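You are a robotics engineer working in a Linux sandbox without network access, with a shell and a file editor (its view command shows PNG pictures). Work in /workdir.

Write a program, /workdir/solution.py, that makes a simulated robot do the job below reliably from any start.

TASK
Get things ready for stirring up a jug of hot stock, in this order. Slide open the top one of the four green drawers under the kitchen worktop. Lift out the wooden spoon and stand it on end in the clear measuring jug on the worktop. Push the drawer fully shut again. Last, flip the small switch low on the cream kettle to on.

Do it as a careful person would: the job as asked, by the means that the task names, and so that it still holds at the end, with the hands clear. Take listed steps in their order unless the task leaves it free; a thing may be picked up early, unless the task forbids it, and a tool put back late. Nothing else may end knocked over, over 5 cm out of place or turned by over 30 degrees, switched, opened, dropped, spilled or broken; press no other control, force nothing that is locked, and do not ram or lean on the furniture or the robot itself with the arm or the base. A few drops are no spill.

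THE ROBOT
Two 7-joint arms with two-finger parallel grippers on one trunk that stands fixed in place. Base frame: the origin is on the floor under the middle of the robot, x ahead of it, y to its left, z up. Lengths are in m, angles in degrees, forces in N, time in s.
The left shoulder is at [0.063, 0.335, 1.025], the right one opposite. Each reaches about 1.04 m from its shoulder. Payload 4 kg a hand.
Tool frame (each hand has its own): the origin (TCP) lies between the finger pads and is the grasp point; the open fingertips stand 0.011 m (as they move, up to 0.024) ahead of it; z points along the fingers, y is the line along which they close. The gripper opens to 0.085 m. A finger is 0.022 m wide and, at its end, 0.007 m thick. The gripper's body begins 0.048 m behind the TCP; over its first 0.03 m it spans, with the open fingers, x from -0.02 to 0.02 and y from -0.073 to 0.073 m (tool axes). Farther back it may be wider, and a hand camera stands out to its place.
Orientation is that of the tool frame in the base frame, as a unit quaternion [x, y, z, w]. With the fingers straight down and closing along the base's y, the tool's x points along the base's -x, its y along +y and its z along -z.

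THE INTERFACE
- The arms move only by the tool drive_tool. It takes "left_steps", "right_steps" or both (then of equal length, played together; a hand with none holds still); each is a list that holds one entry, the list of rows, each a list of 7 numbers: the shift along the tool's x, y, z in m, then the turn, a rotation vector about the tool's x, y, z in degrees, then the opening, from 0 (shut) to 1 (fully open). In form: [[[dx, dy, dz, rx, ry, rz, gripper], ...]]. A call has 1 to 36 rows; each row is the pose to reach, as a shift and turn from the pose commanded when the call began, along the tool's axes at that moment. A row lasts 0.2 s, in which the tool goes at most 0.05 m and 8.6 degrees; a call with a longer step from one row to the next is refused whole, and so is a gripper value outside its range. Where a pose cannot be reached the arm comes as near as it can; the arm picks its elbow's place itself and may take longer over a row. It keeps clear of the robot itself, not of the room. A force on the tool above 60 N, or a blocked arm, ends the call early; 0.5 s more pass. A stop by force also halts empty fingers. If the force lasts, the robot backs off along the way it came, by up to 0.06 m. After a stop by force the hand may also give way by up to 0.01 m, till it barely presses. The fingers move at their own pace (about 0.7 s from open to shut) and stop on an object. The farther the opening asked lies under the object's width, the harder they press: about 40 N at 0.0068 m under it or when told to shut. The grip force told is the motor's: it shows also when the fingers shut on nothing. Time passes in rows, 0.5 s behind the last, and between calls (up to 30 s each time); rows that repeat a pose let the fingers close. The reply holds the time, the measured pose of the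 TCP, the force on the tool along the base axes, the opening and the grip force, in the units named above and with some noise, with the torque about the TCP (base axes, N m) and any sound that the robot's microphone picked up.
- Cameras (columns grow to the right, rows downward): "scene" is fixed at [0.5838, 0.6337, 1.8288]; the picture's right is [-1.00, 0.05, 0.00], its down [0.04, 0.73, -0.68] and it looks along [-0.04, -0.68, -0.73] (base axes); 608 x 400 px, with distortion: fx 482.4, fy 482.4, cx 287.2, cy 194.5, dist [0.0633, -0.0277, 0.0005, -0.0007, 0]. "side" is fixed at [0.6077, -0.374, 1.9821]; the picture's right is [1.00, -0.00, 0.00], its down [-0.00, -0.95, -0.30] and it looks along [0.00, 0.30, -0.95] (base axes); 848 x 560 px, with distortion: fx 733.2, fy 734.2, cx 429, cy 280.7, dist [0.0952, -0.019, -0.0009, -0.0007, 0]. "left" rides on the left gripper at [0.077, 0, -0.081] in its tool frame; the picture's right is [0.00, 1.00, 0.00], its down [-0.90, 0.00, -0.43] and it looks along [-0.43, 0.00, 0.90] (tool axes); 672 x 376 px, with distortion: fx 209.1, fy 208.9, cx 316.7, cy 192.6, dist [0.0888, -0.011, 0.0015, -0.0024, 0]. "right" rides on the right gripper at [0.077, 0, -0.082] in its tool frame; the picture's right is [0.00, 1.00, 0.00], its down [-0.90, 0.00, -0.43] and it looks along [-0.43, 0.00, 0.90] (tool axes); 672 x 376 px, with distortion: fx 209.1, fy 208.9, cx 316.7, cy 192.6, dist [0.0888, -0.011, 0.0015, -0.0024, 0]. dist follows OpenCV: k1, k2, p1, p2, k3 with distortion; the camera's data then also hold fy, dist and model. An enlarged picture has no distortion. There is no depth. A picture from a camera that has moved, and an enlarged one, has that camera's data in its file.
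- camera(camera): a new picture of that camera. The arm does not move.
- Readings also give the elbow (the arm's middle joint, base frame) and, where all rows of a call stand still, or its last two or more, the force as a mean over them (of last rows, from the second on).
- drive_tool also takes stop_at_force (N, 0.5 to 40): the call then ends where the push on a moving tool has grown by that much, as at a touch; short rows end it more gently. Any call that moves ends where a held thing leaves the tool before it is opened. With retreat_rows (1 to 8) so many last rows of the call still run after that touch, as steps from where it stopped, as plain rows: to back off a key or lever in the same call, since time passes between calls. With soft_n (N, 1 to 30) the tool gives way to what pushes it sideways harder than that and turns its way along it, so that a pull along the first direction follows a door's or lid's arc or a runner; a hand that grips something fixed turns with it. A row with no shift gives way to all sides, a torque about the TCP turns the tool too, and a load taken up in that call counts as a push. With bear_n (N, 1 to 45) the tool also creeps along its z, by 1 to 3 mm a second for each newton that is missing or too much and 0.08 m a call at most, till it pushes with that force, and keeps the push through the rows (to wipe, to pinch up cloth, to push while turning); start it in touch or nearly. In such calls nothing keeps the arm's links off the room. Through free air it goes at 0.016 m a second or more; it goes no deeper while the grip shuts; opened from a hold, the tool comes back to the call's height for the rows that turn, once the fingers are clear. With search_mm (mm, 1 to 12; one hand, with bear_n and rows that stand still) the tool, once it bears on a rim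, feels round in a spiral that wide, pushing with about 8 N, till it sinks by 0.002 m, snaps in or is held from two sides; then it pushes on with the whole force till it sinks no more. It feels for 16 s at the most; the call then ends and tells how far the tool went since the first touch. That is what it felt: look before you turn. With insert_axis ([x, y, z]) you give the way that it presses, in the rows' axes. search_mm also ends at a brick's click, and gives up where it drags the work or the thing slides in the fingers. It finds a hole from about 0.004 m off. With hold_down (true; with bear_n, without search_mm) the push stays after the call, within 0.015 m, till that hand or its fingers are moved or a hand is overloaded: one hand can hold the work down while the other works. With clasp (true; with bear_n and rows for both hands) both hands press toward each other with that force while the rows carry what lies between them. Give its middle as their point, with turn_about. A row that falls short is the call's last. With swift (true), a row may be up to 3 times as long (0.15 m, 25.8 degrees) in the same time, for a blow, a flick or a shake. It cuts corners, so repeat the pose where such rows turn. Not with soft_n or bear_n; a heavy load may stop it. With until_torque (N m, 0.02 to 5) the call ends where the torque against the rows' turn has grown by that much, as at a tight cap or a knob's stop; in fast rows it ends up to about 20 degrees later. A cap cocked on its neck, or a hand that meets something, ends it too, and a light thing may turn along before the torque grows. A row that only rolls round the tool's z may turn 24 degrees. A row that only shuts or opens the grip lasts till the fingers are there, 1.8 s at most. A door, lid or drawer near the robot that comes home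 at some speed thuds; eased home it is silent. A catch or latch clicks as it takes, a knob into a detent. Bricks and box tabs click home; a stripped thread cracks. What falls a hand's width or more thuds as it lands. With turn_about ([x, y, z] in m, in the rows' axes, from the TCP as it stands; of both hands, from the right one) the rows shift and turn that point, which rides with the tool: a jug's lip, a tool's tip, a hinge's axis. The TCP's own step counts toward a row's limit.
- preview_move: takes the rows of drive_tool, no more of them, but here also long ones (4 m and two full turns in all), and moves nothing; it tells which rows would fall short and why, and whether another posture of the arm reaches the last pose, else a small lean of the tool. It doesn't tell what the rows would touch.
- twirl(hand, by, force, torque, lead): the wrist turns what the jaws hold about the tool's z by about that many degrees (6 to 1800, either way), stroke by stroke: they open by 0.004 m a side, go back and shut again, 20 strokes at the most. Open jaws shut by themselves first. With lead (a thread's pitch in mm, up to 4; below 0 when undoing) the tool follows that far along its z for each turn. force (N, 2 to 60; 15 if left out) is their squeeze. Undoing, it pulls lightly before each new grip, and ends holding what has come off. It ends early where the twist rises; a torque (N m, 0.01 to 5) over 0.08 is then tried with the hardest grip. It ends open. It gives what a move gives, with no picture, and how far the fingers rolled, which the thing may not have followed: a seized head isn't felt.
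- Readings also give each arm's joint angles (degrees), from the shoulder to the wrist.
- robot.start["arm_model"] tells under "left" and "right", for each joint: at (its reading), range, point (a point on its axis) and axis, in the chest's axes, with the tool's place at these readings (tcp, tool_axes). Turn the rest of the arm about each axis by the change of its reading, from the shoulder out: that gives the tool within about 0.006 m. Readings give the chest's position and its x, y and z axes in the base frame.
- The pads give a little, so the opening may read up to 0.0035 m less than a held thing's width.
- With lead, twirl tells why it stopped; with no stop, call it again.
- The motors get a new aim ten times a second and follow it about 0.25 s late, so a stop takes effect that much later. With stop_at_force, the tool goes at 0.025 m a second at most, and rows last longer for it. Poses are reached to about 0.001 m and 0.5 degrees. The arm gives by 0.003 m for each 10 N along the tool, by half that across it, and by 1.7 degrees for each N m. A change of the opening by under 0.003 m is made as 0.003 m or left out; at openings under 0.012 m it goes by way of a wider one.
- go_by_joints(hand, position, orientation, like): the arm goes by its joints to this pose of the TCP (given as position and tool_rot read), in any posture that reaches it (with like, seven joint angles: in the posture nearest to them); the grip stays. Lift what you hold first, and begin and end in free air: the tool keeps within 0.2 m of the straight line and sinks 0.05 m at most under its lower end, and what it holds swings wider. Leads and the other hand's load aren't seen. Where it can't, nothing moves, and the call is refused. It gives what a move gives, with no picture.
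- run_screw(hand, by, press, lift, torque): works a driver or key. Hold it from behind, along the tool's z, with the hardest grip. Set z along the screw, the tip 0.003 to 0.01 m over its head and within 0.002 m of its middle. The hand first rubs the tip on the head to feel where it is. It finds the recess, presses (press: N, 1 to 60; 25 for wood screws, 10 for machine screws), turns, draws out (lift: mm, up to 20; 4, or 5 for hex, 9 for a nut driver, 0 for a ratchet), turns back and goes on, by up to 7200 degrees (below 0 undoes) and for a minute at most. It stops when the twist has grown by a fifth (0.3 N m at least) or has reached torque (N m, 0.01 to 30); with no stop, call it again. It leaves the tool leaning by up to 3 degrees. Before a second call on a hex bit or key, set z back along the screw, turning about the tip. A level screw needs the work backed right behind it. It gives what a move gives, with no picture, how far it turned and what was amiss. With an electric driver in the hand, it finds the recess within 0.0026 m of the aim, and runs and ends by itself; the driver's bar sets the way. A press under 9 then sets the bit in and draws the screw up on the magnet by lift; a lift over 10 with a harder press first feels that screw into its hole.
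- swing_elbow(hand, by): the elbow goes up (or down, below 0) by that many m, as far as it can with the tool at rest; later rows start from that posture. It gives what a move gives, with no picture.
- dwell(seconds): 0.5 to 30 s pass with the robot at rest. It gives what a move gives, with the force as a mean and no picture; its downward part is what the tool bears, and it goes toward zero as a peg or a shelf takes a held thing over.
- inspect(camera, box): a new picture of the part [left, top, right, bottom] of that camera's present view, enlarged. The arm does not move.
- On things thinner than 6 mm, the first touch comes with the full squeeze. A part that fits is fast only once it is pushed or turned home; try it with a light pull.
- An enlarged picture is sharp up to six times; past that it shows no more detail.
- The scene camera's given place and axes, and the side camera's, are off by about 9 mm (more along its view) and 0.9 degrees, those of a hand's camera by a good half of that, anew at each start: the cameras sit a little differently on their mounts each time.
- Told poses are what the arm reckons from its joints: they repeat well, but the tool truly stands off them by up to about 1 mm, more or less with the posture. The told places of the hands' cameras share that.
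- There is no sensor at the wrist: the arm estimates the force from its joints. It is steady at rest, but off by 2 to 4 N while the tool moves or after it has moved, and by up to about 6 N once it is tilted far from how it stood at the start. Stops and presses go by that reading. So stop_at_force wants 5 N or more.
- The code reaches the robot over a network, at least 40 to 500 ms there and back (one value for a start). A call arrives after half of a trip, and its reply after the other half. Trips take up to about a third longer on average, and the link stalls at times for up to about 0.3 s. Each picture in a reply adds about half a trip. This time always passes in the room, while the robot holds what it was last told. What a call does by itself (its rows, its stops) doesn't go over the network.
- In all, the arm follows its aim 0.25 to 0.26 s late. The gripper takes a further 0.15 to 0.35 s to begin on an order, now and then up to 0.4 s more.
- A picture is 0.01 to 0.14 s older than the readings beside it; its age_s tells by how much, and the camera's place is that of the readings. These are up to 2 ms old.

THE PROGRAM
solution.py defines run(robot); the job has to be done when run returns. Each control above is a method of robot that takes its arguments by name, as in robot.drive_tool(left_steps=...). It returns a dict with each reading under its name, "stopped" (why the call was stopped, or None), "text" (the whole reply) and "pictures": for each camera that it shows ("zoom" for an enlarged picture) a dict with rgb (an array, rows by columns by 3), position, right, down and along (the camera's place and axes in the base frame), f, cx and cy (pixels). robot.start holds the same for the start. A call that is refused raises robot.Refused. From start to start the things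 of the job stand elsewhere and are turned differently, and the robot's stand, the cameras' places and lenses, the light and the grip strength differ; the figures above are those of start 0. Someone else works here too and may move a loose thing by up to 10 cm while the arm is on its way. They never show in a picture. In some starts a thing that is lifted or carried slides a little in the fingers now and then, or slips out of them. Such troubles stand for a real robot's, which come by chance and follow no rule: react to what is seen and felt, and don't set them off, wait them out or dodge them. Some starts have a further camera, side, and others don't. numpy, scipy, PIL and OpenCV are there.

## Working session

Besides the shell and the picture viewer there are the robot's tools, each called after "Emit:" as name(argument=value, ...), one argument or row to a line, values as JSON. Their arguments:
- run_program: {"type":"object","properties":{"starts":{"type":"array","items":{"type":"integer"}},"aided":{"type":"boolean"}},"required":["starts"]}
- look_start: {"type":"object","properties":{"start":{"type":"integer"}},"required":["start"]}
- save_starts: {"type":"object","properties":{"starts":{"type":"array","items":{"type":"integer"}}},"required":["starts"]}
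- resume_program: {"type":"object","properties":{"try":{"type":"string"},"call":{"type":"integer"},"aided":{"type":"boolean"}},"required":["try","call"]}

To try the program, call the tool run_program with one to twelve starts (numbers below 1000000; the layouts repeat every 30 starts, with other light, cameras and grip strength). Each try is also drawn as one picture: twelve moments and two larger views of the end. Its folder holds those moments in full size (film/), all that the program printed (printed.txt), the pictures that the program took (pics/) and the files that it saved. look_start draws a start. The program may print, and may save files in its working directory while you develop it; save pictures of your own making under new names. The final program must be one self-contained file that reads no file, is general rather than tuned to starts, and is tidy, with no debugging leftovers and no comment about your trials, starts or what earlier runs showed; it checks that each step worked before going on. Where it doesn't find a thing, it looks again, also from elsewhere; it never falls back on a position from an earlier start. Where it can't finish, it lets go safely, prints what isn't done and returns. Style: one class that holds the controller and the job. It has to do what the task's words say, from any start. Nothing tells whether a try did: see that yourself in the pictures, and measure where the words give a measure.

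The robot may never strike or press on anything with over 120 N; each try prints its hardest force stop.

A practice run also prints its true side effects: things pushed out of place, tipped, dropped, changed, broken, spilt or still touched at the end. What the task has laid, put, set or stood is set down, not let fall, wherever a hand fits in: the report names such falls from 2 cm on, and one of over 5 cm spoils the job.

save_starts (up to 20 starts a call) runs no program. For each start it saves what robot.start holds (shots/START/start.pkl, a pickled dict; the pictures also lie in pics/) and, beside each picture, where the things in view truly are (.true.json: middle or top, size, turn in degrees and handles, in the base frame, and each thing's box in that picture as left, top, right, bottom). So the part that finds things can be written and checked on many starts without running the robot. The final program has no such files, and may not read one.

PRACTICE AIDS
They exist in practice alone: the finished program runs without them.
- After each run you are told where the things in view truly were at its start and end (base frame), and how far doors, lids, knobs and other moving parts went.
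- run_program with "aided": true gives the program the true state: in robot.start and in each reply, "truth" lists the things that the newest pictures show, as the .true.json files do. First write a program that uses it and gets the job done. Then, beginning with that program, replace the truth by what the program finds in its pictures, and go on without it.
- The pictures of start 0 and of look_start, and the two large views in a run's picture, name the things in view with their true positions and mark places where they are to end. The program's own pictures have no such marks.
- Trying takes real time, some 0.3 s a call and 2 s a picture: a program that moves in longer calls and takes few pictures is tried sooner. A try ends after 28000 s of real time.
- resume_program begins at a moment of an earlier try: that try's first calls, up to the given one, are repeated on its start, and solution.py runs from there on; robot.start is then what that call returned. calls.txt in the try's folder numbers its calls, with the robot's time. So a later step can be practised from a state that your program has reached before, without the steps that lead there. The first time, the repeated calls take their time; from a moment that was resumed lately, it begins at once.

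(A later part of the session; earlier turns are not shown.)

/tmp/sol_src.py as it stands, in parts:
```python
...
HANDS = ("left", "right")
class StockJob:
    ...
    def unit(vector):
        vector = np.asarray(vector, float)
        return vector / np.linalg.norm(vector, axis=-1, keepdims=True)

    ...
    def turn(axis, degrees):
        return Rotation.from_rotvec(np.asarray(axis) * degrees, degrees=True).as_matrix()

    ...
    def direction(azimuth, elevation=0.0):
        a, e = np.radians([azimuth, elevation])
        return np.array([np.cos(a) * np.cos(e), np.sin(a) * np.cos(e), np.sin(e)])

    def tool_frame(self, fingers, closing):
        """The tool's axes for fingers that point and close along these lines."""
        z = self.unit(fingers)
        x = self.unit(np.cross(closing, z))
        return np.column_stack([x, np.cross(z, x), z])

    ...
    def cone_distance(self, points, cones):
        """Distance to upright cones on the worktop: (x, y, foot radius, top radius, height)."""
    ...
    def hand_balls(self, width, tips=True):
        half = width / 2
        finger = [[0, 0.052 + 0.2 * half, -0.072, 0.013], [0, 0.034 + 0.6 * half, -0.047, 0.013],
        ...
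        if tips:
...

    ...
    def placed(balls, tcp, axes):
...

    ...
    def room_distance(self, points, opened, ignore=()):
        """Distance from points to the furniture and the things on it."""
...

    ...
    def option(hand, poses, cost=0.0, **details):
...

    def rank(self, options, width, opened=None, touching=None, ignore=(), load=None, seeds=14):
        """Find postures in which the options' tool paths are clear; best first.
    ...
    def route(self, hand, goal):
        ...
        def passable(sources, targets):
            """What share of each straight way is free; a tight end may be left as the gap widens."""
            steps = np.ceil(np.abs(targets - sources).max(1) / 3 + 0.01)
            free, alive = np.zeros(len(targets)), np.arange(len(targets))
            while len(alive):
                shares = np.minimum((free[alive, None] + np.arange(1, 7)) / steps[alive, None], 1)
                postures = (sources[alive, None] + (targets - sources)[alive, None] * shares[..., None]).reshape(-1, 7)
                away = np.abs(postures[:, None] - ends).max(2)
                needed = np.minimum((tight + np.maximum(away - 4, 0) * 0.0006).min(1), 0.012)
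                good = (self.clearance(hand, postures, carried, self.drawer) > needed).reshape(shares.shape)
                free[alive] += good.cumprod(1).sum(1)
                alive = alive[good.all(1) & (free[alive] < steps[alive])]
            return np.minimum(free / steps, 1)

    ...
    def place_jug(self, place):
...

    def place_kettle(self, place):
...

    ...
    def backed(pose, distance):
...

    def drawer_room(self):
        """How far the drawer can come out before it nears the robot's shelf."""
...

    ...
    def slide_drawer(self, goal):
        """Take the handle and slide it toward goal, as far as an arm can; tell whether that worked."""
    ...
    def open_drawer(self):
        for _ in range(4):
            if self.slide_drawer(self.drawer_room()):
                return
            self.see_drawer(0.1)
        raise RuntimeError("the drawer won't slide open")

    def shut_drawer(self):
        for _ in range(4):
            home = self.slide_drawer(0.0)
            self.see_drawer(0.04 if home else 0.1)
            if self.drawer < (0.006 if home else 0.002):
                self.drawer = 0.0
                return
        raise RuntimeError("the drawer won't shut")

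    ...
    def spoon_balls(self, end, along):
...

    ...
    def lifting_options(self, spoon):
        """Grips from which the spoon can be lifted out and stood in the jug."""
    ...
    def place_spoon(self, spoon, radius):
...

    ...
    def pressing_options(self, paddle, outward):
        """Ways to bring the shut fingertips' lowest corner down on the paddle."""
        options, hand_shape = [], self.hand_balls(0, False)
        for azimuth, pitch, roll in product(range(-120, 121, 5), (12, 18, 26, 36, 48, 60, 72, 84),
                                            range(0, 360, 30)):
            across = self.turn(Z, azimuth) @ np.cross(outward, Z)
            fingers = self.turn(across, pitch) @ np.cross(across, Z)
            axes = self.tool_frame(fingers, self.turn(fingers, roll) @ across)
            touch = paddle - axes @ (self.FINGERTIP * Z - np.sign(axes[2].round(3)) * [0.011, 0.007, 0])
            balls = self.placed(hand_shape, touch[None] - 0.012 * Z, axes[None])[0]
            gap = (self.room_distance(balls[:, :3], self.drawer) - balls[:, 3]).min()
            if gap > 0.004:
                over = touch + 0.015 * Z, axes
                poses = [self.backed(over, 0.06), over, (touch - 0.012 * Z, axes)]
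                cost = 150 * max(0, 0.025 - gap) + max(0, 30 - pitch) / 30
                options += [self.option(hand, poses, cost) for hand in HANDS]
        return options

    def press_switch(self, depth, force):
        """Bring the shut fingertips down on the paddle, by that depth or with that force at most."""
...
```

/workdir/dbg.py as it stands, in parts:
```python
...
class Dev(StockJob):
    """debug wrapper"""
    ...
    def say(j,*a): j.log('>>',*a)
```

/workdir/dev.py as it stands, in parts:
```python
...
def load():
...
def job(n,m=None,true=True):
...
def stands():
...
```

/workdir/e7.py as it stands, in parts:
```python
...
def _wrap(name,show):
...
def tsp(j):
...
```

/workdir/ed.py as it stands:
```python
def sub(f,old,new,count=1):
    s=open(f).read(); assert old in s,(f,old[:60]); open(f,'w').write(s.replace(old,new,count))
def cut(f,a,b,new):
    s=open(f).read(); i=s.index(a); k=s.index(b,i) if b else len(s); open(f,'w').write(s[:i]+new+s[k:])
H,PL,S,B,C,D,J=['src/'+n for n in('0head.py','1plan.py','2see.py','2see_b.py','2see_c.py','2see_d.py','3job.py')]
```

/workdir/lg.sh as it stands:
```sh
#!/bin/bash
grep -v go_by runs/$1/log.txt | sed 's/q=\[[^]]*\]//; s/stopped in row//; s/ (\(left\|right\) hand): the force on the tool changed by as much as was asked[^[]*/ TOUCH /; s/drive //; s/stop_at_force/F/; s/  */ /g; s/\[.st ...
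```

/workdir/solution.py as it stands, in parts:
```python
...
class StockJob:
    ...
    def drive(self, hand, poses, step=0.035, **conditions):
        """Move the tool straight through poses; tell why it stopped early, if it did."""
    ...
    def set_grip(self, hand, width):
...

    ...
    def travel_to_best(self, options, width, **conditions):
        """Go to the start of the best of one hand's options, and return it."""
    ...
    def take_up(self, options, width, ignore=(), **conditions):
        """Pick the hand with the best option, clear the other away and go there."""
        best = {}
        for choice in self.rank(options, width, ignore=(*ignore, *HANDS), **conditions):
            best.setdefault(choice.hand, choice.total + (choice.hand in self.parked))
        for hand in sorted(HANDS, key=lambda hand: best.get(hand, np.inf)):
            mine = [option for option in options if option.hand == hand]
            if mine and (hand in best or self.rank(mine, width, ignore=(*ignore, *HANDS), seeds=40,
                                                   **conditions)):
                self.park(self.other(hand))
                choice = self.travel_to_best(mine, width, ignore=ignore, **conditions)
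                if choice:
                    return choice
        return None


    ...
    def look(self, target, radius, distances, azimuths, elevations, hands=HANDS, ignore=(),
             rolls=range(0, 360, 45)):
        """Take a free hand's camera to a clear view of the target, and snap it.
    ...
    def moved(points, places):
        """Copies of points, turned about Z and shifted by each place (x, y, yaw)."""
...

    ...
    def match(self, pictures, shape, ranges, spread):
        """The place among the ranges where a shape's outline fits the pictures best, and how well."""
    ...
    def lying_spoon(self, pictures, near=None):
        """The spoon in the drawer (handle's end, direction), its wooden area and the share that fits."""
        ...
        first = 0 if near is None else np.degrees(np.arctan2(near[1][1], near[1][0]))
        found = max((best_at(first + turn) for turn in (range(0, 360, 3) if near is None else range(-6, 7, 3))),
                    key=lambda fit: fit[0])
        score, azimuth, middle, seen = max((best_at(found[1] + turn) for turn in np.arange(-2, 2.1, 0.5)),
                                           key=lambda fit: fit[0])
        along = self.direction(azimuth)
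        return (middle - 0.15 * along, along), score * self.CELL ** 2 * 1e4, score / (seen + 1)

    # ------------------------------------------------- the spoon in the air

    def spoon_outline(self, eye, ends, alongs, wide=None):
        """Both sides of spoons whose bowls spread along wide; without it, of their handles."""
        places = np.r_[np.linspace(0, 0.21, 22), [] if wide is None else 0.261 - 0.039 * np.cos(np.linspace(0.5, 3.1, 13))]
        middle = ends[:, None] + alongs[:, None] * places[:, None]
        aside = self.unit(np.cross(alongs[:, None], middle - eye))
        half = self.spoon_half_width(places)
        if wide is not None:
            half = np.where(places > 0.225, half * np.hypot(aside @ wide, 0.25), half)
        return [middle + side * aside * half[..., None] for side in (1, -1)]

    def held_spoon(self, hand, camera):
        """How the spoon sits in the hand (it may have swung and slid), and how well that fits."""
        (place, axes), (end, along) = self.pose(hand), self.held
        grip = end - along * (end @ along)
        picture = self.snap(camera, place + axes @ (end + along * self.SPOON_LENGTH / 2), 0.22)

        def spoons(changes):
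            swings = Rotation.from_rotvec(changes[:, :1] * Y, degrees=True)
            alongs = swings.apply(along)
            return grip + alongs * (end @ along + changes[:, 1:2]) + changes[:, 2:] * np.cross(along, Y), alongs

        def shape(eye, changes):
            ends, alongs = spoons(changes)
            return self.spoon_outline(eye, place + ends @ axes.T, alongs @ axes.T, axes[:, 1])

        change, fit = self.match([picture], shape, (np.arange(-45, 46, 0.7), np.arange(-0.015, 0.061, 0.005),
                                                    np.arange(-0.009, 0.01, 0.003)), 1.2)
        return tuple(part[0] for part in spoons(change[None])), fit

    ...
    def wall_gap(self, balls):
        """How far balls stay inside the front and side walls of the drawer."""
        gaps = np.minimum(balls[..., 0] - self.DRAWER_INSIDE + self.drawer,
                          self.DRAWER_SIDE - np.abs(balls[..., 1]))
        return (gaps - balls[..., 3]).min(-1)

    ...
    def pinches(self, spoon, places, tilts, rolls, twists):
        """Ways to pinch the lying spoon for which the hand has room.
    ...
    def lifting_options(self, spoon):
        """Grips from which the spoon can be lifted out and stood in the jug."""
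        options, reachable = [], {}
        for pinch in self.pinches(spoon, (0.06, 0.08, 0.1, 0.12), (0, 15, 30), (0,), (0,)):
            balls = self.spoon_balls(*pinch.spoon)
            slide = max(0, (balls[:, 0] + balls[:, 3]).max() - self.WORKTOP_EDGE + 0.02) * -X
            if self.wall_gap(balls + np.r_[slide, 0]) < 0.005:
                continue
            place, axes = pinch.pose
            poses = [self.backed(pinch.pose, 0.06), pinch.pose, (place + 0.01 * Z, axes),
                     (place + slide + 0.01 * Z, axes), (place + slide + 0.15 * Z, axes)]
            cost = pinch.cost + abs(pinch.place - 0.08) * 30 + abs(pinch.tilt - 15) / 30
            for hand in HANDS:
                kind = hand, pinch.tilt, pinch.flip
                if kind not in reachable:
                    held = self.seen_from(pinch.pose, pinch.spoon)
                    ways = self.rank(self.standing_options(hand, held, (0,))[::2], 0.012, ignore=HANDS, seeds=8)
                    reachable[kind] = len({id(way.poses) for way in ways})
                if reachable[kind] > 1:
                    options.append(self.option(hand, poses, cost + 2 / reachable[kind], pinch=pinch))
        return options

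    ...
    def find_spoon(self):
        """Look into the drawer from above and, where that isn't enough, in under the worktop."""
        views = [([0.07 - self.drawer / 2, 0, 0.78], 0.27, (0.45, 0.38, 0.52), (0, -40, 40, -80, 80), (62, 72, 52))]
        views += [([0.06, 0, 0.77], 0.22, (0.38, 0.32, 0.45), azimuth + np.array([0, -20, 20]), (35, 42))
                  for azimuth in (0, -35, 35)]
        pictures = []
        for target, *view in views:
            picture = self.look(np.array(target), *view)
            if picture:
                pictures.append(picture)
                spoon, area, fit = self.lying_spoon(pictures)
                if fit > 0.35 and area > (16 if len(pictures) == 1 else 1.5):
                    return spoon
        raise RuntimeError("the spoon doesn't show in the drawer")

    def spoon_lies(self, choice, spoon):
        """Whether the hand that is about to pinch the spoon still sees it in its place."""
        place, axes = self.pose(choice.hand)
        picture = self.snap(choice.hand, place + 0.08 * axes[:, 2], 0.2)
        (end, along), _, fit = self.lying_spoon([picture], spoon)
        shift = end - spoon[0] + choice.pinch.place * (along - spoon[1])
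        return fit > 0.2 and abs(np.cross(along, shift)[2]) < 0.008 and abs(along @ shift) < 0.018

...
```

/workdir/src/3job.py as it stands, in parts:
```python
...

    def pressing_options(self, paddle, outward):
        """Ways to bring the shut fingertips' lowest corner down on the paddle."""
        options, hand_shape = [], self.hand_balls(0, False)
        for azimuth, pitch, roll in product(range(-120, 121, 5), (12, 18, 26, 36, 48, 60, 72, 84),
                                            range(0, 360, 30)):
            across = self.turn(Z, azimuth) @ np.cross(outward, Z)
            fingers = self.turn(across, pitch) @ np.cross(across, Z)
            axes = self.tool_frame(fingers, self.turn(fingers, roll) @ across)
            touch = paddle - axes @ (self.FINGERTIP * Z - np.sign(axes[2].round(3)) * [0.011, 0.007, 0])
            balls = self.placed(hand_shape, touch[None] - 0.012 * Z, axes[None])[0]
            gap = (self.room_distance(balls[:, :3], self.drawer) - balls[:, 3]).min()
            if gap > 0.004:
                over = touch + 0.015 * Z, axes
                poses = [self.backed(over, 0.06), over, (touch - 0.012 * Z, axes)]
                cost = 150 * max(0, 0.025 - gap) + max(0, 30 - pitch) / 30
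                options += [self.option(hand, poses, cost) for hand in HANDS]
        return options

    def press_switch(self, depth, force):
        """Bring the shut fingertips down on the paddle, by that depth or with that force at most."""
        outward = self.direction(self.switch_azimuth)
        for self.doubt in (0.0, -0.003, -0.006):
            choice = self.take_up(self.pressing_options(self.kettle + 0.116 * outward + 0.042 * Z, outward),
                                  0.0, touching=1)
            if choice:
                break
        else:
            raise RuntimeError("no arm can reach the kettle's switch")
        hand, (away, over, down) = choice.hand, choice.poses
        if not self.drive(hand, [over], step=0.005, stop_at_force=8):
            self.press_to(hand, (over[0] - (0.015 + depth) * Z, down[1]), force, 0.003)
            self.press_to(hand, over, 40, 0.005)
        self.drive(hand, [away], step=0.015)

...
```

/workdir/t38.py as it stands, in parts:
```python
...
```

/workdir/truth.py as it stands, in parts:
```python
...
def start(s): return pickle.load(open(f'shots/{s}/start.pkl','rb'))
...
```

```bash
cd /workdir && python - <<'E'
from ed import *
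cut(J,"            balls = self.placed(hand_shape, touch[None]","                cost = 150 * max",'''            over = touch + 0.015 * Z, axes
            poses = [self.backed(over, 0.06), over, (touch - 0.012 * Z, axes)]
            way = np.vstack([np.linspace(poses[0][0], over[0], 7), touch, poses[2][0]])
            balls = self.placed(hand_shape, way, axes[None])
            gap = (self.room_distance(balls[..., :3], self.drawer) - balls[..., 3]).min()
            if gap > 0.004:
''')
sub(J,"cost = 150 * max(0, 0.025 - gap)","cost = 250 * max(0, 0.022 - gap)")
sub(PL,"np.abs(targets - sources).max(1) / 3 + 0.01","np.abs(targets - sources).max(1) / 2 + 0.01")
sub(J,"""        for _ in range(4):
            home = self.slide_drawer(0.0)""","""        for attempt in range(4):
            home = self.slide_drawer(0.0)""")
sub(J,"(0.006 if home else 0.002)","(0.006 + 0.002 * attempt if home else 0.002)")
E
cat > t39.py <<'E'
from dev import *
import sys
m=load(); X,Y,Z=np.eye(3)
for s in stands()[int(sys.argv[1])::2]:
    j=job(s,m); j.place_jug([.05,-.237,90] if s==27 else [.067,-.29,90]); j.place_kettle([.252,-.128,-130]); j.place_spoon((np.array([-.003,-.37,1.191]),np.array([.25,.31,-.92])),.015)
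    o=j.direction(j.switch_azimuth); t=time.time(); O=j.pressing_options(j.kettle+.116*o+.042*Z,o); t1=time.time()-t
    R=j.rank(O,0,touching=1,ignore=m.HANDS); out=f'{s}: '
    for h in m.HANDS:
      c=next((c for c in R if c.hand==h),None)
      if c:
        way=np.vstack([np.linspace(c.poses[0][0],c.poses[1][0],13),np.linspace(c.poses[1][0],c.poses[2][0],4)]); a=c.poses[0][1]; b=j.placed(j.hand_balls(0,False),way,a[None]); z=a[:,2]
        out+=f'{h[0]} az{np.degrees(np.arctan2(z[1],z[0])):.0f} p{np.degrees(np.arcsin(-z[2])):.0f} '+' '.join(f"{(j.cone_distance(b[...,:3],j.things[k])-b[...,3]).min()*1000:.0f}" for k in('jug','kettle'))+f' c{c.total:.1f}; '
    print(out,f'{t1:.0f}s {time.time()-t:.0f}s',flush=True)
E
(OMP_NUM_THREADS=1 timeout 560 python t39.py 0 > /tmp/a0 2>&1 &  OMP_NUM_THREADS=1 timeout 560 python t39.py 1 > /tmp/a1 2>&1; wait); cat /tmp/a0 /tmp/a1
```

```text
0: l az-45 p26 8 10 c2.6;  4s 4s
2: r az80 p72 12 20 c0.8;  4s 4s
5: l az-45 p36 16 11 c1.3; r az-45 p36 16 11 c1.1;  4s 4s
7: l az-40 p36 10 17 c2.2;  4s 4s
10: l az-45 p36 16 11 c1.8; r az-45 p36 16 11 c1.3;  4s 4s
14: l az-45 p36 16 11 c1.7; r az-40 p36 10 17 c2.4;  4s 4s
17:  4s 4s
23: l az-50 p18 6 8 c4.1; r az-40 p36 10 17 c2.2;  4s 4s
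25: l az-45 p48 11 13 c1.9; r az-40 p26 6 17 c4.6;  4s 4s
27: r az85 p36 26 50 c-2.4;  4s 4s
1: l az-45 p36 16 11 c2.1;  4s 4s
3: l az-45 p36 16 11 c1.1; r az95 p26 24 23 c0.2;  4s 4s
6: l az-40 p26 6 17 c3.3;  4s 4s
9: r az110 p48 23 24 c-0.9;  4s 4s
11: l az-40 p36 10 17 c2.5; r az-45 p36 16 11 c1.3;  4s 4s
15: l az-45 p36 16 11 c1.8; r az-45 p36 16 11 c1.5;  4s 4s
19: l az-45 p48 11 13 c2.0;  4s 4s
24: r az110 p48 22 24 c-1.2;  4s 4s
26: l az-45 p48 11 13 c1.8; r az-45 p36 16 11 c1.2;  4s 4s
29: l az-45 p36 16 11 c1.3; r az-40 p36 10 17 c1.6;  4s 4s
```

```bash
cd /workdir && python - <<'E'
from ed import *
cut(J,"    def pressing_options","    def press_switch",'''    def pressing_options(self, paddle, outward):
        """Ways to bring the shut fingertips' lowest corner down on the paddle, past the kettle and the jug."""
        options, shape = [], self.hand_balls(0, False)

        def gap(start, end, axes):
            balls = self.placed(shape, np.linspace(start, end, 7), axes[None])
            return (self.room_distance(balls[..., :3], self.drawer) - balls[..., 3]).min()

        for azimuth, pitch, roll in product(range(-120, 121, 5), (12, 18, 26, 36, 48, 60, 72, 84),
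                                            range(0, 360, 30)):
            across = self.turn(Z, azimuth) @ np.cross(outward, Z)
            fingers = self.turn(across, pitch) @ np.cross(across, Z)
            axes = self.tool_frame(fingers, self.turn(fingers, roll) @ across)
            touch = paddle - axes @ (self.FINGERTIP * Z - np.sign(axes[2].round(3)) * [0.011, 0.007, 0])
            over, down = touch + 0.015 * Z, touch - 0.012 * Z
            room = gap(over, down, axes)
            if room > 0.004:
                starts = over + 0.06 * self.unit(np.array([0 * Z, 0.6 * Z, 0.4 * across, -0.4 * across]) - fingers)
                gaps = np.minimum([gap(start, over, axes) for start in starts], room)
                cost = 250 * max(0, 0.022 - gaps.max()) + max(0, 30 - pitch) / 30
                poses = [(place, axes) for place in (starts[gaps.argmax()], over, down)]
                options += [self.option(hand, poses, cost) for hand in HANDS if gaps.max() > 0.004]
        return options

''')
E
(OMP_NUM_THREADS=1 timeout 560 python t39.py 0 > /tmp/a0 2>&1 &  OMP_NUM_THREADS=1 timeout 560 python t39.py 1 > /tmp/a1 2>&1; wait); cat /tmp/a0 /tmp/a1
```

```text
0: l az-45 p26 8 10 c2.6; r az-35 p26 4 24 c4.8;  5s 5s
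2: r az80 p72 12 20 c1.0;  5s 5s
5: l az-45 p36 16 11 c1.3; r az-45 p36 16 11 c1.0;  5s 5s
7: l az-45 p36 16 11 c2.2; r az-35 p26 4 24 c4.2;  5s 5s
10: l az-45 p36 16 11 c1.8; r az-45 p36 16 11 c1.3;  5s 5s
14: l az-45 p36 16 11 c1.7; r az-40 p36 10 17 c2.4;  5s 5s
17:  5s 5s
23: l az-50 p18 6 8 c4.1; r az-40 p36 10 17 c2.2;  5s 5s
25: l az-45 p48 11 13 c1.9; r az-35 p26 4 24 c4.5;  5s 5s
27: r az85 p36 26 50 c-2.4;  5s 6s
1: l az-45 p36 16 11 c2.1; r az-35 p26 4 24 c5.2;  5s 5s
3: l az-45 p36 16 11 c1.2; r az95 p26 24 23 c0.4;  5s 5s
6: l az-40 p26 6 17 c3.4;  5s 5s
9: r az110 p48 23 24 c-0.7;  5s 5s
11: l az-40 p36 10 17 c2.5; r az-45 p36 16 11 c1.3;  5s 5s
15: l az-45 p36 16 11 c1.8; r az-45 p36 16 11 c1.5;  5s 5s
19: l az-45 p48 11 13 c2.0;  5s 5s
24: r az110 p48 22 24 c-1.2;  5s 5s
26: l az-45 p48 11 13 c1.8; r az-45 p36 16 11 c1.2;  5s 5s
29: l az-45 p36 16 11 c1.2; r az-40 p36 10 17 c1.6;  5s 5s
```

```bash
cd /workdir && python - <<'E'
from ed import *
cut(J,"    def pressing_options","    def press_switch",'''    def pressing_options(self, paddle, outward):
        """Ways to bring the shut fingertips' lowest corner down on the paddle, past the kettle and the jug."""
        options, shape = [], self.hand_balls(0, False)
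        for azimuth, pitch, roll in product(range(-120, 121, 5), (12, 17, 22, 28, 36, 48, 60, 72, 84),
                                            range(0, 360, 30)):
            across = self.turn(Z, azimuth) @ np.cross(outward, Z)
            fingers = self.turn(across, pitch) @ np.cross(across, Z)
            axes = self.tool_frame(fingers, self.turn(fingers, roll) @ across)
            touch = paddle - axes @ (self.FINGERTIP * Z - np.sign(axes[2].round(3)) * [0.011, 0.007, 0])
            over, down = touch + 0.015 * Z, touch - 0.012 * Z
            away = over - 0.06 * fingers
            balls = self.placed(shape, np.vstack([np.linspace(away, over, 7), touch, down]), axes[None])
            gap = (self.room_distance(balls[..., :3], self.drawer) - balls[..., 3]).min()
            if gap > 0.004:
                poses = [(away, axes), (over, axes), (down, axes)]
                cost = 250 * max(0, 0.022 - gap) + max(0, 30 - pitch) / 30
                options += [self.option(hand, poses, cost) for hand in HANDS]
        return options

''')
E
sed -i 's/^for s in stands.*/for s,dbt in [(17,0),(17,-.003),(17,-.006),(0,0),(6,0),(19,0),(4,0)]:/; s/    o=j.direction(j.switch/    j.doubt=dbt; o=j.direction(j.switch/' t39.py; python t39.py 0; python t38.py '017_start47'
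```

```text
17:  5s 5s
17:  5s 5s
17: l az-35 p17 1 19 c3.8;  5s 5s
0: l az-40 p28 9 14 c2.5;  5s 5s
6: l az-40 p28 9 14 c3.0;  5s 5s
19: l az-45 p48 11 13 c2.0;  5s 5s
4: l az-40 p28 9 14 c2.5;  5s 5s
start47 l az-35 p18 26@17 68@14 | 4@7 29@14 | 4@7 21@14
```

```bash
cd /workdir && cat > t40.py <<'E'
from dev import *
from itertools import product
m=load(); X,Y,Z=np.eye(3); j=job(17,m); j.place_jug([.067,-.29,90]); j.place_kettle([.252,-.128,-130]); o=j.direction(-130); paddle=j.kettle+.116*o+.042*Z
shape=j.hand_balls(0,False); O=[]
for az,pitch,roll in product(np.arange(-120,121,2.5),range(8,34,3),range(0,360,10)):
    across=j.turn(Z,az)@np.cross(o,Z); f=j.turn(across,pitch)@np.cross(across,Z); a=j.tool_frame(f,j.turn(f,roll)@across)
    if f[0]<.5: continue
    touch=paddle-a@(j.FINGERTIP*Z-np.sign(a[2].round(3))*[.011,.007,0]); over,down=touch+.015*Z,touch-.012*Z; away=over-.06*f
    b=j.placed(shape,np.vstack([np.linspace(away,over,7),touch,down]),a[None]); g=(j.room_distance(b[...,:3],0)-b[...,3]).min()
    if g>0: O+=[j.option(h,[(away,a),(over,a),(down,a)],-250*g,key=(h,az,round(np.degrees(np.arctan2(f[1],f[0]))),pitch,roll,round(g*1000))) for h in m.HANDS]
print(len(O)); j.doubt=-.004; R=j.rank(O,0,touching=1,ignore=m.HANDS); seen=[]
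for c in R:
    if c.key not in seen: seen.append(c.key)
print([tuple(float(v) if i else v for i,v in enumerate(k)) for k in seen[:14]])
E
python t40.py
```

```text
924
[('left', -90.0, -40.0, 17.0, 130.0, 7.0), ('left', -90.0, -40.0, 20.0, 140.0, 8.0), ('left', -87.5, -38.0, 20.0, 140.0, 6.0), ('left', -87.5, -38.0, 17.0, 130.0, 4.0), ('left', -90.0, -40.0, 17.0, 140.0, 5.0), ('left', -90.0, -40.0, 14.0, 140.0, 3.0), ('left', -92.5, -42.0, 14.0, 140.0, 5.0), ('left', -92.5, -42.0, 17.0, 140.0, 7.0), ('left', -87.5, -38.0, 14.0, 130.0, 2.0), ('left', -92.5, -42.0, 11.0, 140.0, 3.0), ('left', -87.5, -38.0, 17.0, 140.0, 3.0), ('left', -80.0, -30.0, 20.0, 300.0, 1.0), ('left', -90.0, -40.0, 11.0, 140.0, 1.0), ('left', -85.0, -35.0, 17.0, 300.0, 1.0)]
```

```bash
cd /workdir && python - <<'E'
from ed import *
cut(J,"    def pressing_options","    def press_switch",'''    def pressing_options(self, paddle, outward):
        """Ways to bring the shut fingertips' lowest corner down on the paddle, past the kettle and the jug."""
        rolls = np.array([self.turn(Z, roll) for roll in range(0, 360, 10)])
        options = []
        for azimuth, pitch in product(range(-120, 121, 5), (12, 16, 20, 25, 30, 36, 48, 60, 72, 84)):
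            across = self.turn(Z, azimuth) @ np.cross(outward, Z)
            fingers = self.turn(across, pitch) @ np.cross(across, Z)
            frames = self.tool_frame(fingers, across) @ rolls
            corners = self.FINGERTIP * Z - np.sign(frames[:, 2].round(3)) * [0.011, 0.007, 0]
            touches = paddle - (frames * corners[:, None]).sum(2)
            way = np.vstack([0.015 * Z - np.linspace(0.06, 0, 7)[:, None] * fingers, 0 * Z, -0.012 * Z])
            balls = self.placed(self.hand_balls(0, False), touches, frames)
            gaps = self.room_distance(balls[..., :3] + way[:, None, None], self.drawer) - balls[..., 3]
            for touch, axes, gap in zip(touches, frames, gaps.min((0, 2))):
                if gap > 0.004:
                    poses = [(touch + way[k], axes) for k in (0, 6, 8)]
                    cost = 250 * max(0, 0.022 - gap) + max(0, 30 - pitch) / 30
                    options += [self.option(hand, poses, cost) for hand in HANDS]
        return options

''')
E
sed -i 's/^for s,dbt in .*/for s,dbt in [(s,0) for s in stands()[int(sys.argv[1])::2]]:/' t39.py;(OMP_NUM_THREADS=1 timeout 560 python t39.py 0 > /tmp/a0 2>&1 &  OMP_NUM_THREADS=1 timeout 560 python t39.py 1 > /tmp/a1 2>&1; wait); cat /tmp/a0 /tmp/a1
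```

```text
0: l az-40 p30 11 11 c1.7;  1s 2s
2: r az70 p72 13 20 c0.6;  1s 2s
5: l az-45 p30 12 15 c1.3; r az-45 p36 16 11 c1.0;  1s 2s
7: l az-40 p30 11 11 c1.7; r az-40 p20 8 19 c4.4;  1s 2s
10: l az-40 p30 11 11 c1.7; r az-45 p30 12 15 c1.1;  1s 2s
14: l az-45 p30 12 15 c1.6; r az-40 p30 11 11 c2.1;  1s 2s
17: l az-40 p20 8 19 c4.7;  1s 1s
23: l az-45 p20 11 10 c2.4; r az-40 p30 11 11 c1.9;  1s 2s
25: l az-45 p48 11 13 c1.6; r az-40 p25 10 11 c3.7;  1s 2s
27: r az85 p36 26 50 c-2.4;  1s 3s
1: l az-40 p30 11 11 c1.9; r az-40 p20 8 19 c3.8;  1s 2s
3: l az-45 p30 12 15 c1.0; r az95 p30 19 19 c-0.4;  1s 2s
6: l az-45 p20 11 10 c2.4;  1s 1s
9: r az105 p48 19 28 c-1.0;  1s 2s
11: l az-40 p30 11 11 c1.6; r az-45 p30 12 15 c1.1;  1s 2s
15: l az-45 p30 12 15 c1.3; r az-45 p30 12 15 c1.2;  1s 2s
19: l az-40 p30 11 11 c1.8;  1s 2s
24: r az110 p48 22 24 c-1.2;  1s 2s
26: l az-45 p48 11 13 c1.7; r az-45 p30 12 15 c1.1;  1s 2s
29: l az-45 p30 12 15 c1.2; r az-45 p30 12 15 c0.9;  1s 2s
```

```bash
cd /workdir && python - <<'E'
from ed import *
sub(D,"half * np.hypot(aside @ wide, 0.25)","half * np.hypot((aside * wide[..., None, :]).sum(-1), 0.25)")
sub(D,"    def held_spoon(self",'''    def fallen_spoon(self, pictures, near=None):
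        """The spoon on the worktop (handle's end, direction), and how well it fits."""
        def spoons(places):
            ends, tips = np.moveaxis(self.moved(np.outer([-0.15, 0.15], X), places), 1, 0)
            return ends + (self.WORKTOP + 0.007) * Z, (tips - ends) / self.SPOON_LENGTH

        def shape(eye, places):
            ends, alongs = spoons(places)
            return self.spoon_outline(eye, ends, alongs, np.cross(Z, alongs))

        ranges = np.arange(0, 0.25, 0.006), np.arange(-0.4, 0.3, 0.008), np.arange(0, 360, 3)
        if near is not None:
            middle = np.r_[(near[0] + 0.15 * near[1])[:2], np.degrees(np.arctan2(*near[1][1::-1]))]
            ranges = (middle + np.outer(range(-5, 6), [0.004, 0.004, 1.5])).T
        place, fit = self.match(pictures, shape, ranges, 2.0)
        return tuple(part[0] for part in spoons(place[None])), fit

    def held_spoon(self''')
sub(D,"# ------------------------------------------------- the spoon in the air","# ------------------------------------------ the spoon out of the drawer")
sub(J,'''        """How far balls stay inside the front and side walls of the drawer."""''','''        """How far balls in the drawer stay inside its front and side walls."""''')
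sub(J,"return (gaps - balls[..., 3]).min(-1)","return np.where(balls[..., 2] < 0.87, gaps - balls[..., 3], 1).min(-1)")
sub(J,"slide = max(0, (balls[:, 0] + balls[:, 3]).max() - self.WORKTOP_EDGE + 0.02) * -X",
      "covered = (balls[:, 0] + balls[:, 3]).max() - self.WORKTOP_EDGE + 0.02\n            slide = max(0, covered) * (spoon[0][2] < self.WORKTOP) * -X")
sub(J,'''        """Look into the drawer from above and, where that isn't enough, in under the worktop."""''',
      '''        """Look into the drawer from above, then in under the worktop, and last on top of it."""''')
sub(J,'''        raise RuntimeError("the spoon doesn't show in the drawer")
''','''        pictures = []
        for azimuth in (-30, 30, 0):
            picture = self.look(np.array([0.1, -0.05, self.WORKTOP]), 0.33, (0.5, 0.6, 0.7),
                                azimuth + np.array([0, -15, 15]), (62, 52, 42), ignore=list(self.things))
            pictures += [picture] if picture else []
            if len(pictures) > 1:
                spoon, fit = self.fallen_spoon(pictures)
                if fit > 0.4:
                    return spoon
        raise RuntimeError("the spoon shows neither in the drawer nor on the worktop")
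''')
sub(J,"(end, along), _, fit = self.lying_spoon([picture], spoon)","finder = self.lying_spoon if spoon[0][2] < self.WORKTOP else self.fallen_spoon\n        (end, along), *_, fit = finder([picture], spoon)")
sub(J,"        if choice:\n            return choice, True\n","        if choice or spoon[0][2] > self.WORKTOP:\n            return choice, True\n")
E
cat > e8.py <<'E'
_wrap('fallen_spoon',lambda j,r,a:(R(r[0][0]),R(r[0][1],2),R(r[1],2),tsp(j)))
_bo=Dev.bring_over_jug
def bo(j,hand):
    if getattr(j,'laid',0): return _bo(j,hand)
    j.laid=1; rng=np.random.default_rng(int(abs(j.robot.start['right_position'][0])*1e4)); end,along=j.held; O=[]
    for _ in range(400):
        a=j.direction(rng.uniform(0,360)); mid=np.array([rng.uniform(.03,.12),rng.uniform(-.12,.15),.945])
        A=j.tool_frame(a,np.cross(Z,a))@j.tool_frame(along,Y).T
        if A[2,2]>0: A=j.tool_frame(a,-np.cross(Z,a))@j.tool_frame(along,Y).T
        p=mid-.15*a-A@end; O.append(j.option(hand,[(p+.1*Z,A),(p,A)],rng.uniform(0,6)))
    c=j.travel_to_best(O,.012); j.drive(hand,c.poses[1:]); j.set_grip(hand,.04); j.loads[hand]=np.zeros((0,4)); j.drive(hand,c.poses[:1]); j.say('LAID'); return None
Dev.bring_over_jug=bo
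E
cat src/[0-9]*.py dbg.py e7.py e8.py > solution.py; python -m py_compile solution.py
```

```text
(no output)
```

Emit:
run_program(
  starts=[0],
  aided=true,
)

```text
start 0: the program ran to its end; ended at 215 s after 79 calls; force stops 0; side effects: none; picture: runs/023_start0/film.png
truly, at the start (base frame, m): top new unit drawer middle [0.975, 0.095, 0.778], slid to 0.0 (shut 0.0, open 0.475); measuring jug middle [0.797, -0.18, 0.982], turned 90.0 degrees; kettle switch middle [0.91, -0.118, 0.948], turned to 0.0 degrees (shut 0.0, open 14.0)
truly, at the end (base frame, m): top new unit drawer middle [0.512, 0.095, 0.778], slid to 0.4634 (shut 0.0, open 0.475); wooden spoon middle [0.495, 0.132, 0.767], turned 119.0 degrees; measuring jug middle [0.797, -0.18, 0.982], turned 90.0 degrees; kettle switch middle [0.91, -0.118, 0.948], turned to 0.0 degrees (shut 0.0, open 14.0); teaspoon middle [0.798, 0.07, 0.917], turned 100.0 degrees; toaster browning dial middle [0.859, 0.2, 0.948], turned to 100.0 degrees (shut 0.0, open 250.0); toaster cancel button middle [0.863, 0.26, 0.948], slid to -0.0 (shut 0.0, open 0.002)
truly, parts that move: top new unit drawer slides from 0 (shut) to 475 (open) mm: 0 at the start, 0 to 463.4 on the way, 463.4 at the end; kettle switch turns from 0 (shut) to 14 (open) degrees: 0 at the start, 0 to 0 on the way, 0 at the end; kettle lid turns from 0 (shut) to 82 (open) degrees: -0 at the start, -0 to -0 on the way, -0 at the end; toaster browning dial turns from 0 (shut) to 250 (open) degrees: 100 at the start, 100 to 100 on the way, 100 at the end; toaster cancel button slides from 0 (shut) to 2 (open) mm: -0 at the start, -0 to -0 on the way, -0 at the end; toaster lever slides from 0 (shut) to 76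 (open) mm: -0 at the start, -0 to -0 on the way, -0 at the end; kitchen scale tare button slides from 0 (shut) to 2 (open) mm: -0 at the start, -0 to -0 on the way, -0 at the end; microwave timer dial turns from 0 (shut) to 300 (open) degrees: 0 at the start, 0 to 0 on the way, 0 at the end
Stopped, as 'NoneType' object has no attribute 'poses'. Not done: stand the spoon in the jug, shut the drawer, switch the kettle on, fold the arms away.
```

```bash
cd /workdir && sed -i 's/,\.945\])/,.955])/; s/j.drive(hand,c.poses\[1:\]); j.set_grip/j.drive(hand,c.poses[1:]); j.shift(hand,-.02*Z,stop_at_force=8); j.set_grip/' e8.py && cat src/[0-9]*.py dbg.py e7.py e8.py > solution.py; python -m py_compile solution.py
```

```text
(no output)
```

Emit:
run_program(
  starts=[0,3],
  aided=true,
)

```text
start 0: the program ran to its end; ended at 217 s after 76 calls; force stops 0; side effects: none; picture: runs/024_start0/film.png
truly, at the start (base frame, m): top new unit drawer middle [0.975, 0.095, 0.778], slid to 0.0 (shut 0.0, open 0.475); measuring jug middle [0.797, -0.18, 0.982], turned 90.0 degrees; kettle switch middle [0.91, -0.118, 0.948], turned to 0.0 degrees (shut 0.0, open 14.0)
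truly, at the end (base frame, m): top new unit drawer middle [0.517, 0.095, 0.778], slid to 0.4583 (shut 0.0, open 0.475); wooden spoon middle [0.499, 0.133, 0.767], turned 119.0 degrees; measuring jug middle [0.797, -0.18, 0.982], turned 90.0 degrees; kettle switch middle [0.91, -0.118, 0.948], turned to 0.0 degrees (shut 0.0, open 14.0); teaspoon middle [0.798, 0.07, 0.917], turned 100.0 degrees; grout float middle [-0.37, -0.17, 0.855], turned 84.0 degrees; toaster browning dial middle [0.859, 0.2, 0.948], turned to 100.0 degrees (shut 0.0, open 250.0); toaster cancel button middle [0.863, 0.26, 0.948], slid to -0.0 (shut 0.0, open 0.002); tile backer board middle [-0.5, -0.5, 0.83], turned -90.0 degrees
truly, parts that move: top new unit drawer slides from 0 (shut) to 475 (open) mm: 0 at the start, 0 to 458.4 on the way, 458.3 at the end; kettle switch turns from 0 (shut) to 14 (open) degrees: 0 at the start, 0 to 0 on the way, 0 at the end; kettle lid turns from 0 (shut) to 82 (open) degrees: -0 at the start, -0 to -0 on the way, -0 at the end; toaster browning dial turns from 0 (shut) to 250 (open) degrees: 100 at the start, 100 to 100 on the way, 100 at the end; toaster cancel button slides from 0 (shut) to 2 (open) mm: -0 at the start, -0 to -0 on the way, -0 at the end; toaster lever slides from 0 (shut) to 76 (open) mm: -0 at the start, -0 to -0 on the way, -0 at the end; kitchen scale tare button slides from 0 (shut) to 2 (open) mm: -0 at the start, -0 to -0 on the way, -0 at the end; washing machine soap drawer slides from 0 (shut) to 200 (open) mm: 0 at the start, 0 to 0 on the way, 0 at the end
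Stopped, as 'NoneType' object has no attribute 'poses'. Not done: stand the spoon in the jug, shut the drawer, switch the kettle on, fold the arms away.

start 3: the program ran to its end; ended at 468 s after 180 calls; force stops 0; side effects: none; picture: runs/024_start3/film.png
truly, at the start (base frame, m): top new unit drawer middle [0.725, 0.045, 0.778], slid to 0.0 (shut 0.0, open 0.475); measuring jug middle [0.547, -0.23, 0.982], turned 90.0 degrees; kettle switch middle [0.66, -0.168, 0.948], turned to 0.0 degrees (shut 0.0, open 14.0); teaspoon middle [0.548, 0.02, 0.917], turned 100.0 degrees; toaster browning dial middle [0.609, 0.15, 0.948], turned to 100.0 degrees (shut 0.0, open 250.0); toaster cancel button middle [0.613, 0.21, 0.948], slid to -0.0 (shut 0.0, open 0.002); kettle lid middle [0.734, -0.086, 1.125], turned to -0.0 degrees (shut 0.0, open 82.0); toaster lever middle [0.719, 0.18, 1.036], slid to -0.0 (shut 0.0, open 0.076); microwave power dial middle [0.508, 0.507, 1.104], turned to 180.0 degrees (shut 0.0, open 180.0); mug middle [0.578, 0.35, 0.957], turned -150.0 degrees
truly, at the end (base frame, m): top new unit drawer middle [0.725, 0.045, 0.778], slid to 0.0 (shut 0.0, open 0.475); wooden spoon middle [0.506, -0.274, 1.057], turned 32.0 degrees; measuring jug middle [0.547, -0.23, 0.982], turned 90.0 degrees; kettle switch middle [0.661, -0.167, 0.939], turned to 14.0 degrees (shut 0.0, open 14.0)
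truly, parts that move: top new unit drawer slides from 0 (shut) to 475 (open) mm: 0 at the start, 0 to 332.9 on the way, 0 at the end; kettle switch turns from 0 (shut) to 14 (open) degrees: 0 at the start, 0 to 14 on the way, 14 at the end; toaster browning dial turns from 0 (shut) to 250 (open) degrees: 100 at the start, 100 to 100 on the way, 100 at the end; toaster cancel button slides from 0 (shut) to 2 (open) mm: -0 at the start, -0 to -0 on the way, -0 at the end; kettle lid turns from 0 (shut) to 82 (open) degrees: -0 at the start, -0 to -0 on the way, -0 at the end; toaster lever slides from 0 (shut) to 76 (open) mm: -0 at the start, -0 to -0 on the way, -0 at the end; microwave power dial turns from 0 (shut) to 180 (open) degrees: 180 at the start, 180 to 180 on the way, 180 at the end; kitchen scale tare button slides from 0 (shut) to 2 (open) mm: -0 at the start, -0 to -0 on the way, -0 at the end
The spoon stands in the jug, the drawer is shut and the kettle is on.
```

```bash
cd /workdir; ./lg.sh 024_start3 170 | sed -n '/LAID/,/lower_into/p' | grep '>>'; grep cpu runs/024_start3/log.txt
```

```text
>> LAID
>> spoon_stands
>> match ('<lambda>',2,[78.0,.042,.025],.18)
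>> standing_spoon ([.044,-.215,1.204],[.22,-.16,-.96],('true',[-.083,-.027,.941],[1.0,.03,-.08]))
>> match ('<lambda>',3,[83.438,.038,.042],.15)
>> standing_spoon ([.039,-.231,1.207],[.22,-.06,-.97],('true',[-.083,-.027,.941],[1.0,.03,-.08]))
>> pick_up_spoon
>> find_spoon
>> lying_spoon ([.377,-.083,.766],[-.99,.12,.0],[.3,.56],('true',[-.083,-.027,.941],[1.0,.03,-.08]))
>> lying_spoon ([.101,.321,.766],[.81,-.59,.0],[.0,.0],('true',[-.083,-.027,.941],[1.0,.03,-.08]))
>> lying_spoon ([.214,.031,.766],[.05,1.0,.0],[.0,.0],('true',[-.083,-.027,.941],[1.0,.03,-.08]))
>> lying_spoon ([.153,.339,.766],[.5,-.87,.0],[.0,.0],('true',[-.083,-.027,.941],[1.0,.03,-.08]))
>> match ('shape',2,[.062,-.027,3.375],.62)
>> fallen_spoon ([-.088,-.036,.917],[1.0,.06,.0],.62,('true',[-.083,-.027,.941],[1.0,.03,-.08]))
>> pinch right .08 15 .036 [-.012,-.031,.937] 5
>> spoon_lies
>> match ('shape',1,[.073,-.02,2.719],.86)
>> fallen_spoon ([-.077,-.027,.917],[1.0,.05,.0],.86,('true',[-.083,-.027,.941],[1.0,.03,-.08]))
>> close_on_spoon
>> bring_over_jug
>> watch_spoon
>> match ('shape',1,[-3.962,-.003,-.014],.7)
>> match ('jug_body',1,[.066,-.287,.0],.43)
>> lower_into_jug
>> cpu 44 t 468.2
```

```bash
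cd /workdir && cat > t41.py <<'E'
from dev import *
import sys
m=load(); X,Y,Z=np.eye(3); rng=np.random.default_rng(1)
for s in stands()[int(sys.argv[1])::2]:
    j=job(s,m); j.drawer=j.drawer_room(); j.place_jug([.067,-.29,90]); j.place_kettle([.252,-.128,-130]); out=''; P=j.pinches
    for _ in range(6):
        while True:
            a=j.direction(rng.uniform(0,360)); sp=np.array([rng.uniform(.02,.1),rng.uniform(-.12,.15),.917])-.15*a,a; b=j.spoon_balls(*sp)
            if j.room_distance(b[:,:3]+.03*Z,j.drawer).min()>.015: break
        j.pinches=P
        if j.rank(j.lifting_options(sp),.04,touching=1,ignore=m.HANDS): out+='L'; continue
        j.pinches=lambda sp,*a:P(sp,(.04,.06,.08,.1,.13,.16),(0,15,30,-15),(0,12,-12),(0,))
        out+='x' if j.rank(j.lifting_options(sp),.04,touching=1,ignore=m.HANDS) else '-'
    print(s,out,end=' ',flush=True)
E
(OMP_NUM_THREADS=1 timeout 560 python t41.py 0 > /tmp/a0 2>&1 &  OMP_NUM_THREADS=1 timeout 560 python t41.py 1 > /tmp/a1 2>&1; wait); cat /tmp/a0 /tmp/a1
```

```text
0 Lx--xL 2 LLLLLL 5 LxLLLL 7 xLLxxL 10 xx-Lxx 14 xxLxLx 17 ------ 23 ---L-x 25 LxLLxL 27 LLLLLL 1 LLxxLL 3 LLLLLL 6 L--L-- 9 LLLxLL 11 xx-x-x 15 xxL-Lx 19 xxxLLL 24 xxxL-- 26 LLLLxL 29 LLLLLL 
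```

```bash
cd /workdir && python - <<'E'
from ed import *
cut(J,"        options, reachable = [], {}\n","            if self.wall_gap(balls + np.r_[slide",'''        options, reachable, fallen = [], {}, spoon[0][2] > self.WORKTOP
        for pinch in self.pinches(spoon, (0.06, 0.08, 0.1, 0.12), (0, 15, 30), (0, 12, -12) if fallen else (0,), (0,)):
            balls = self.spoon_balls(*pinch.spoon)
            slide = (0 if fallen else max(0, (balls[:, 0] + balls[:, 3]).max() - self.WORKTOP_EDGE + 0.02)) * -X
''')
E
sed -i 's/^        j.pinches=lambda.*/        out+="-"; continue/' t41.py; (OMP_NUM_THREADS=1 timeout 560 python t41.py 0 > /tmp/a0 2>&1 &  OMP_NUM_THREADS=1 timeout 560 python t41.py 1 > /tmp/a1 2>&1; wait); cat /tmp/a0 /tmp/a1; cat src/[0-9]*.py dbg.py e7.py e8.py > solution.py; python -m py_compile solution.py
```

```text
0 LL--LL 2 LLLLLL 5 LLLLLL 7 -LL--L 10 ---L-L 14 LLLLLL 17 ------ 23 ---L-- 25 LLLLLL 27 LLLLLL 1 LL--LL 3 LLLLLL 6 L--L-- 9 LLL-LL 11 -----L 15 L-LLL- 19 --LLLL 24 --LLL- 26 LLLLLL 29 LLLLLL 
```

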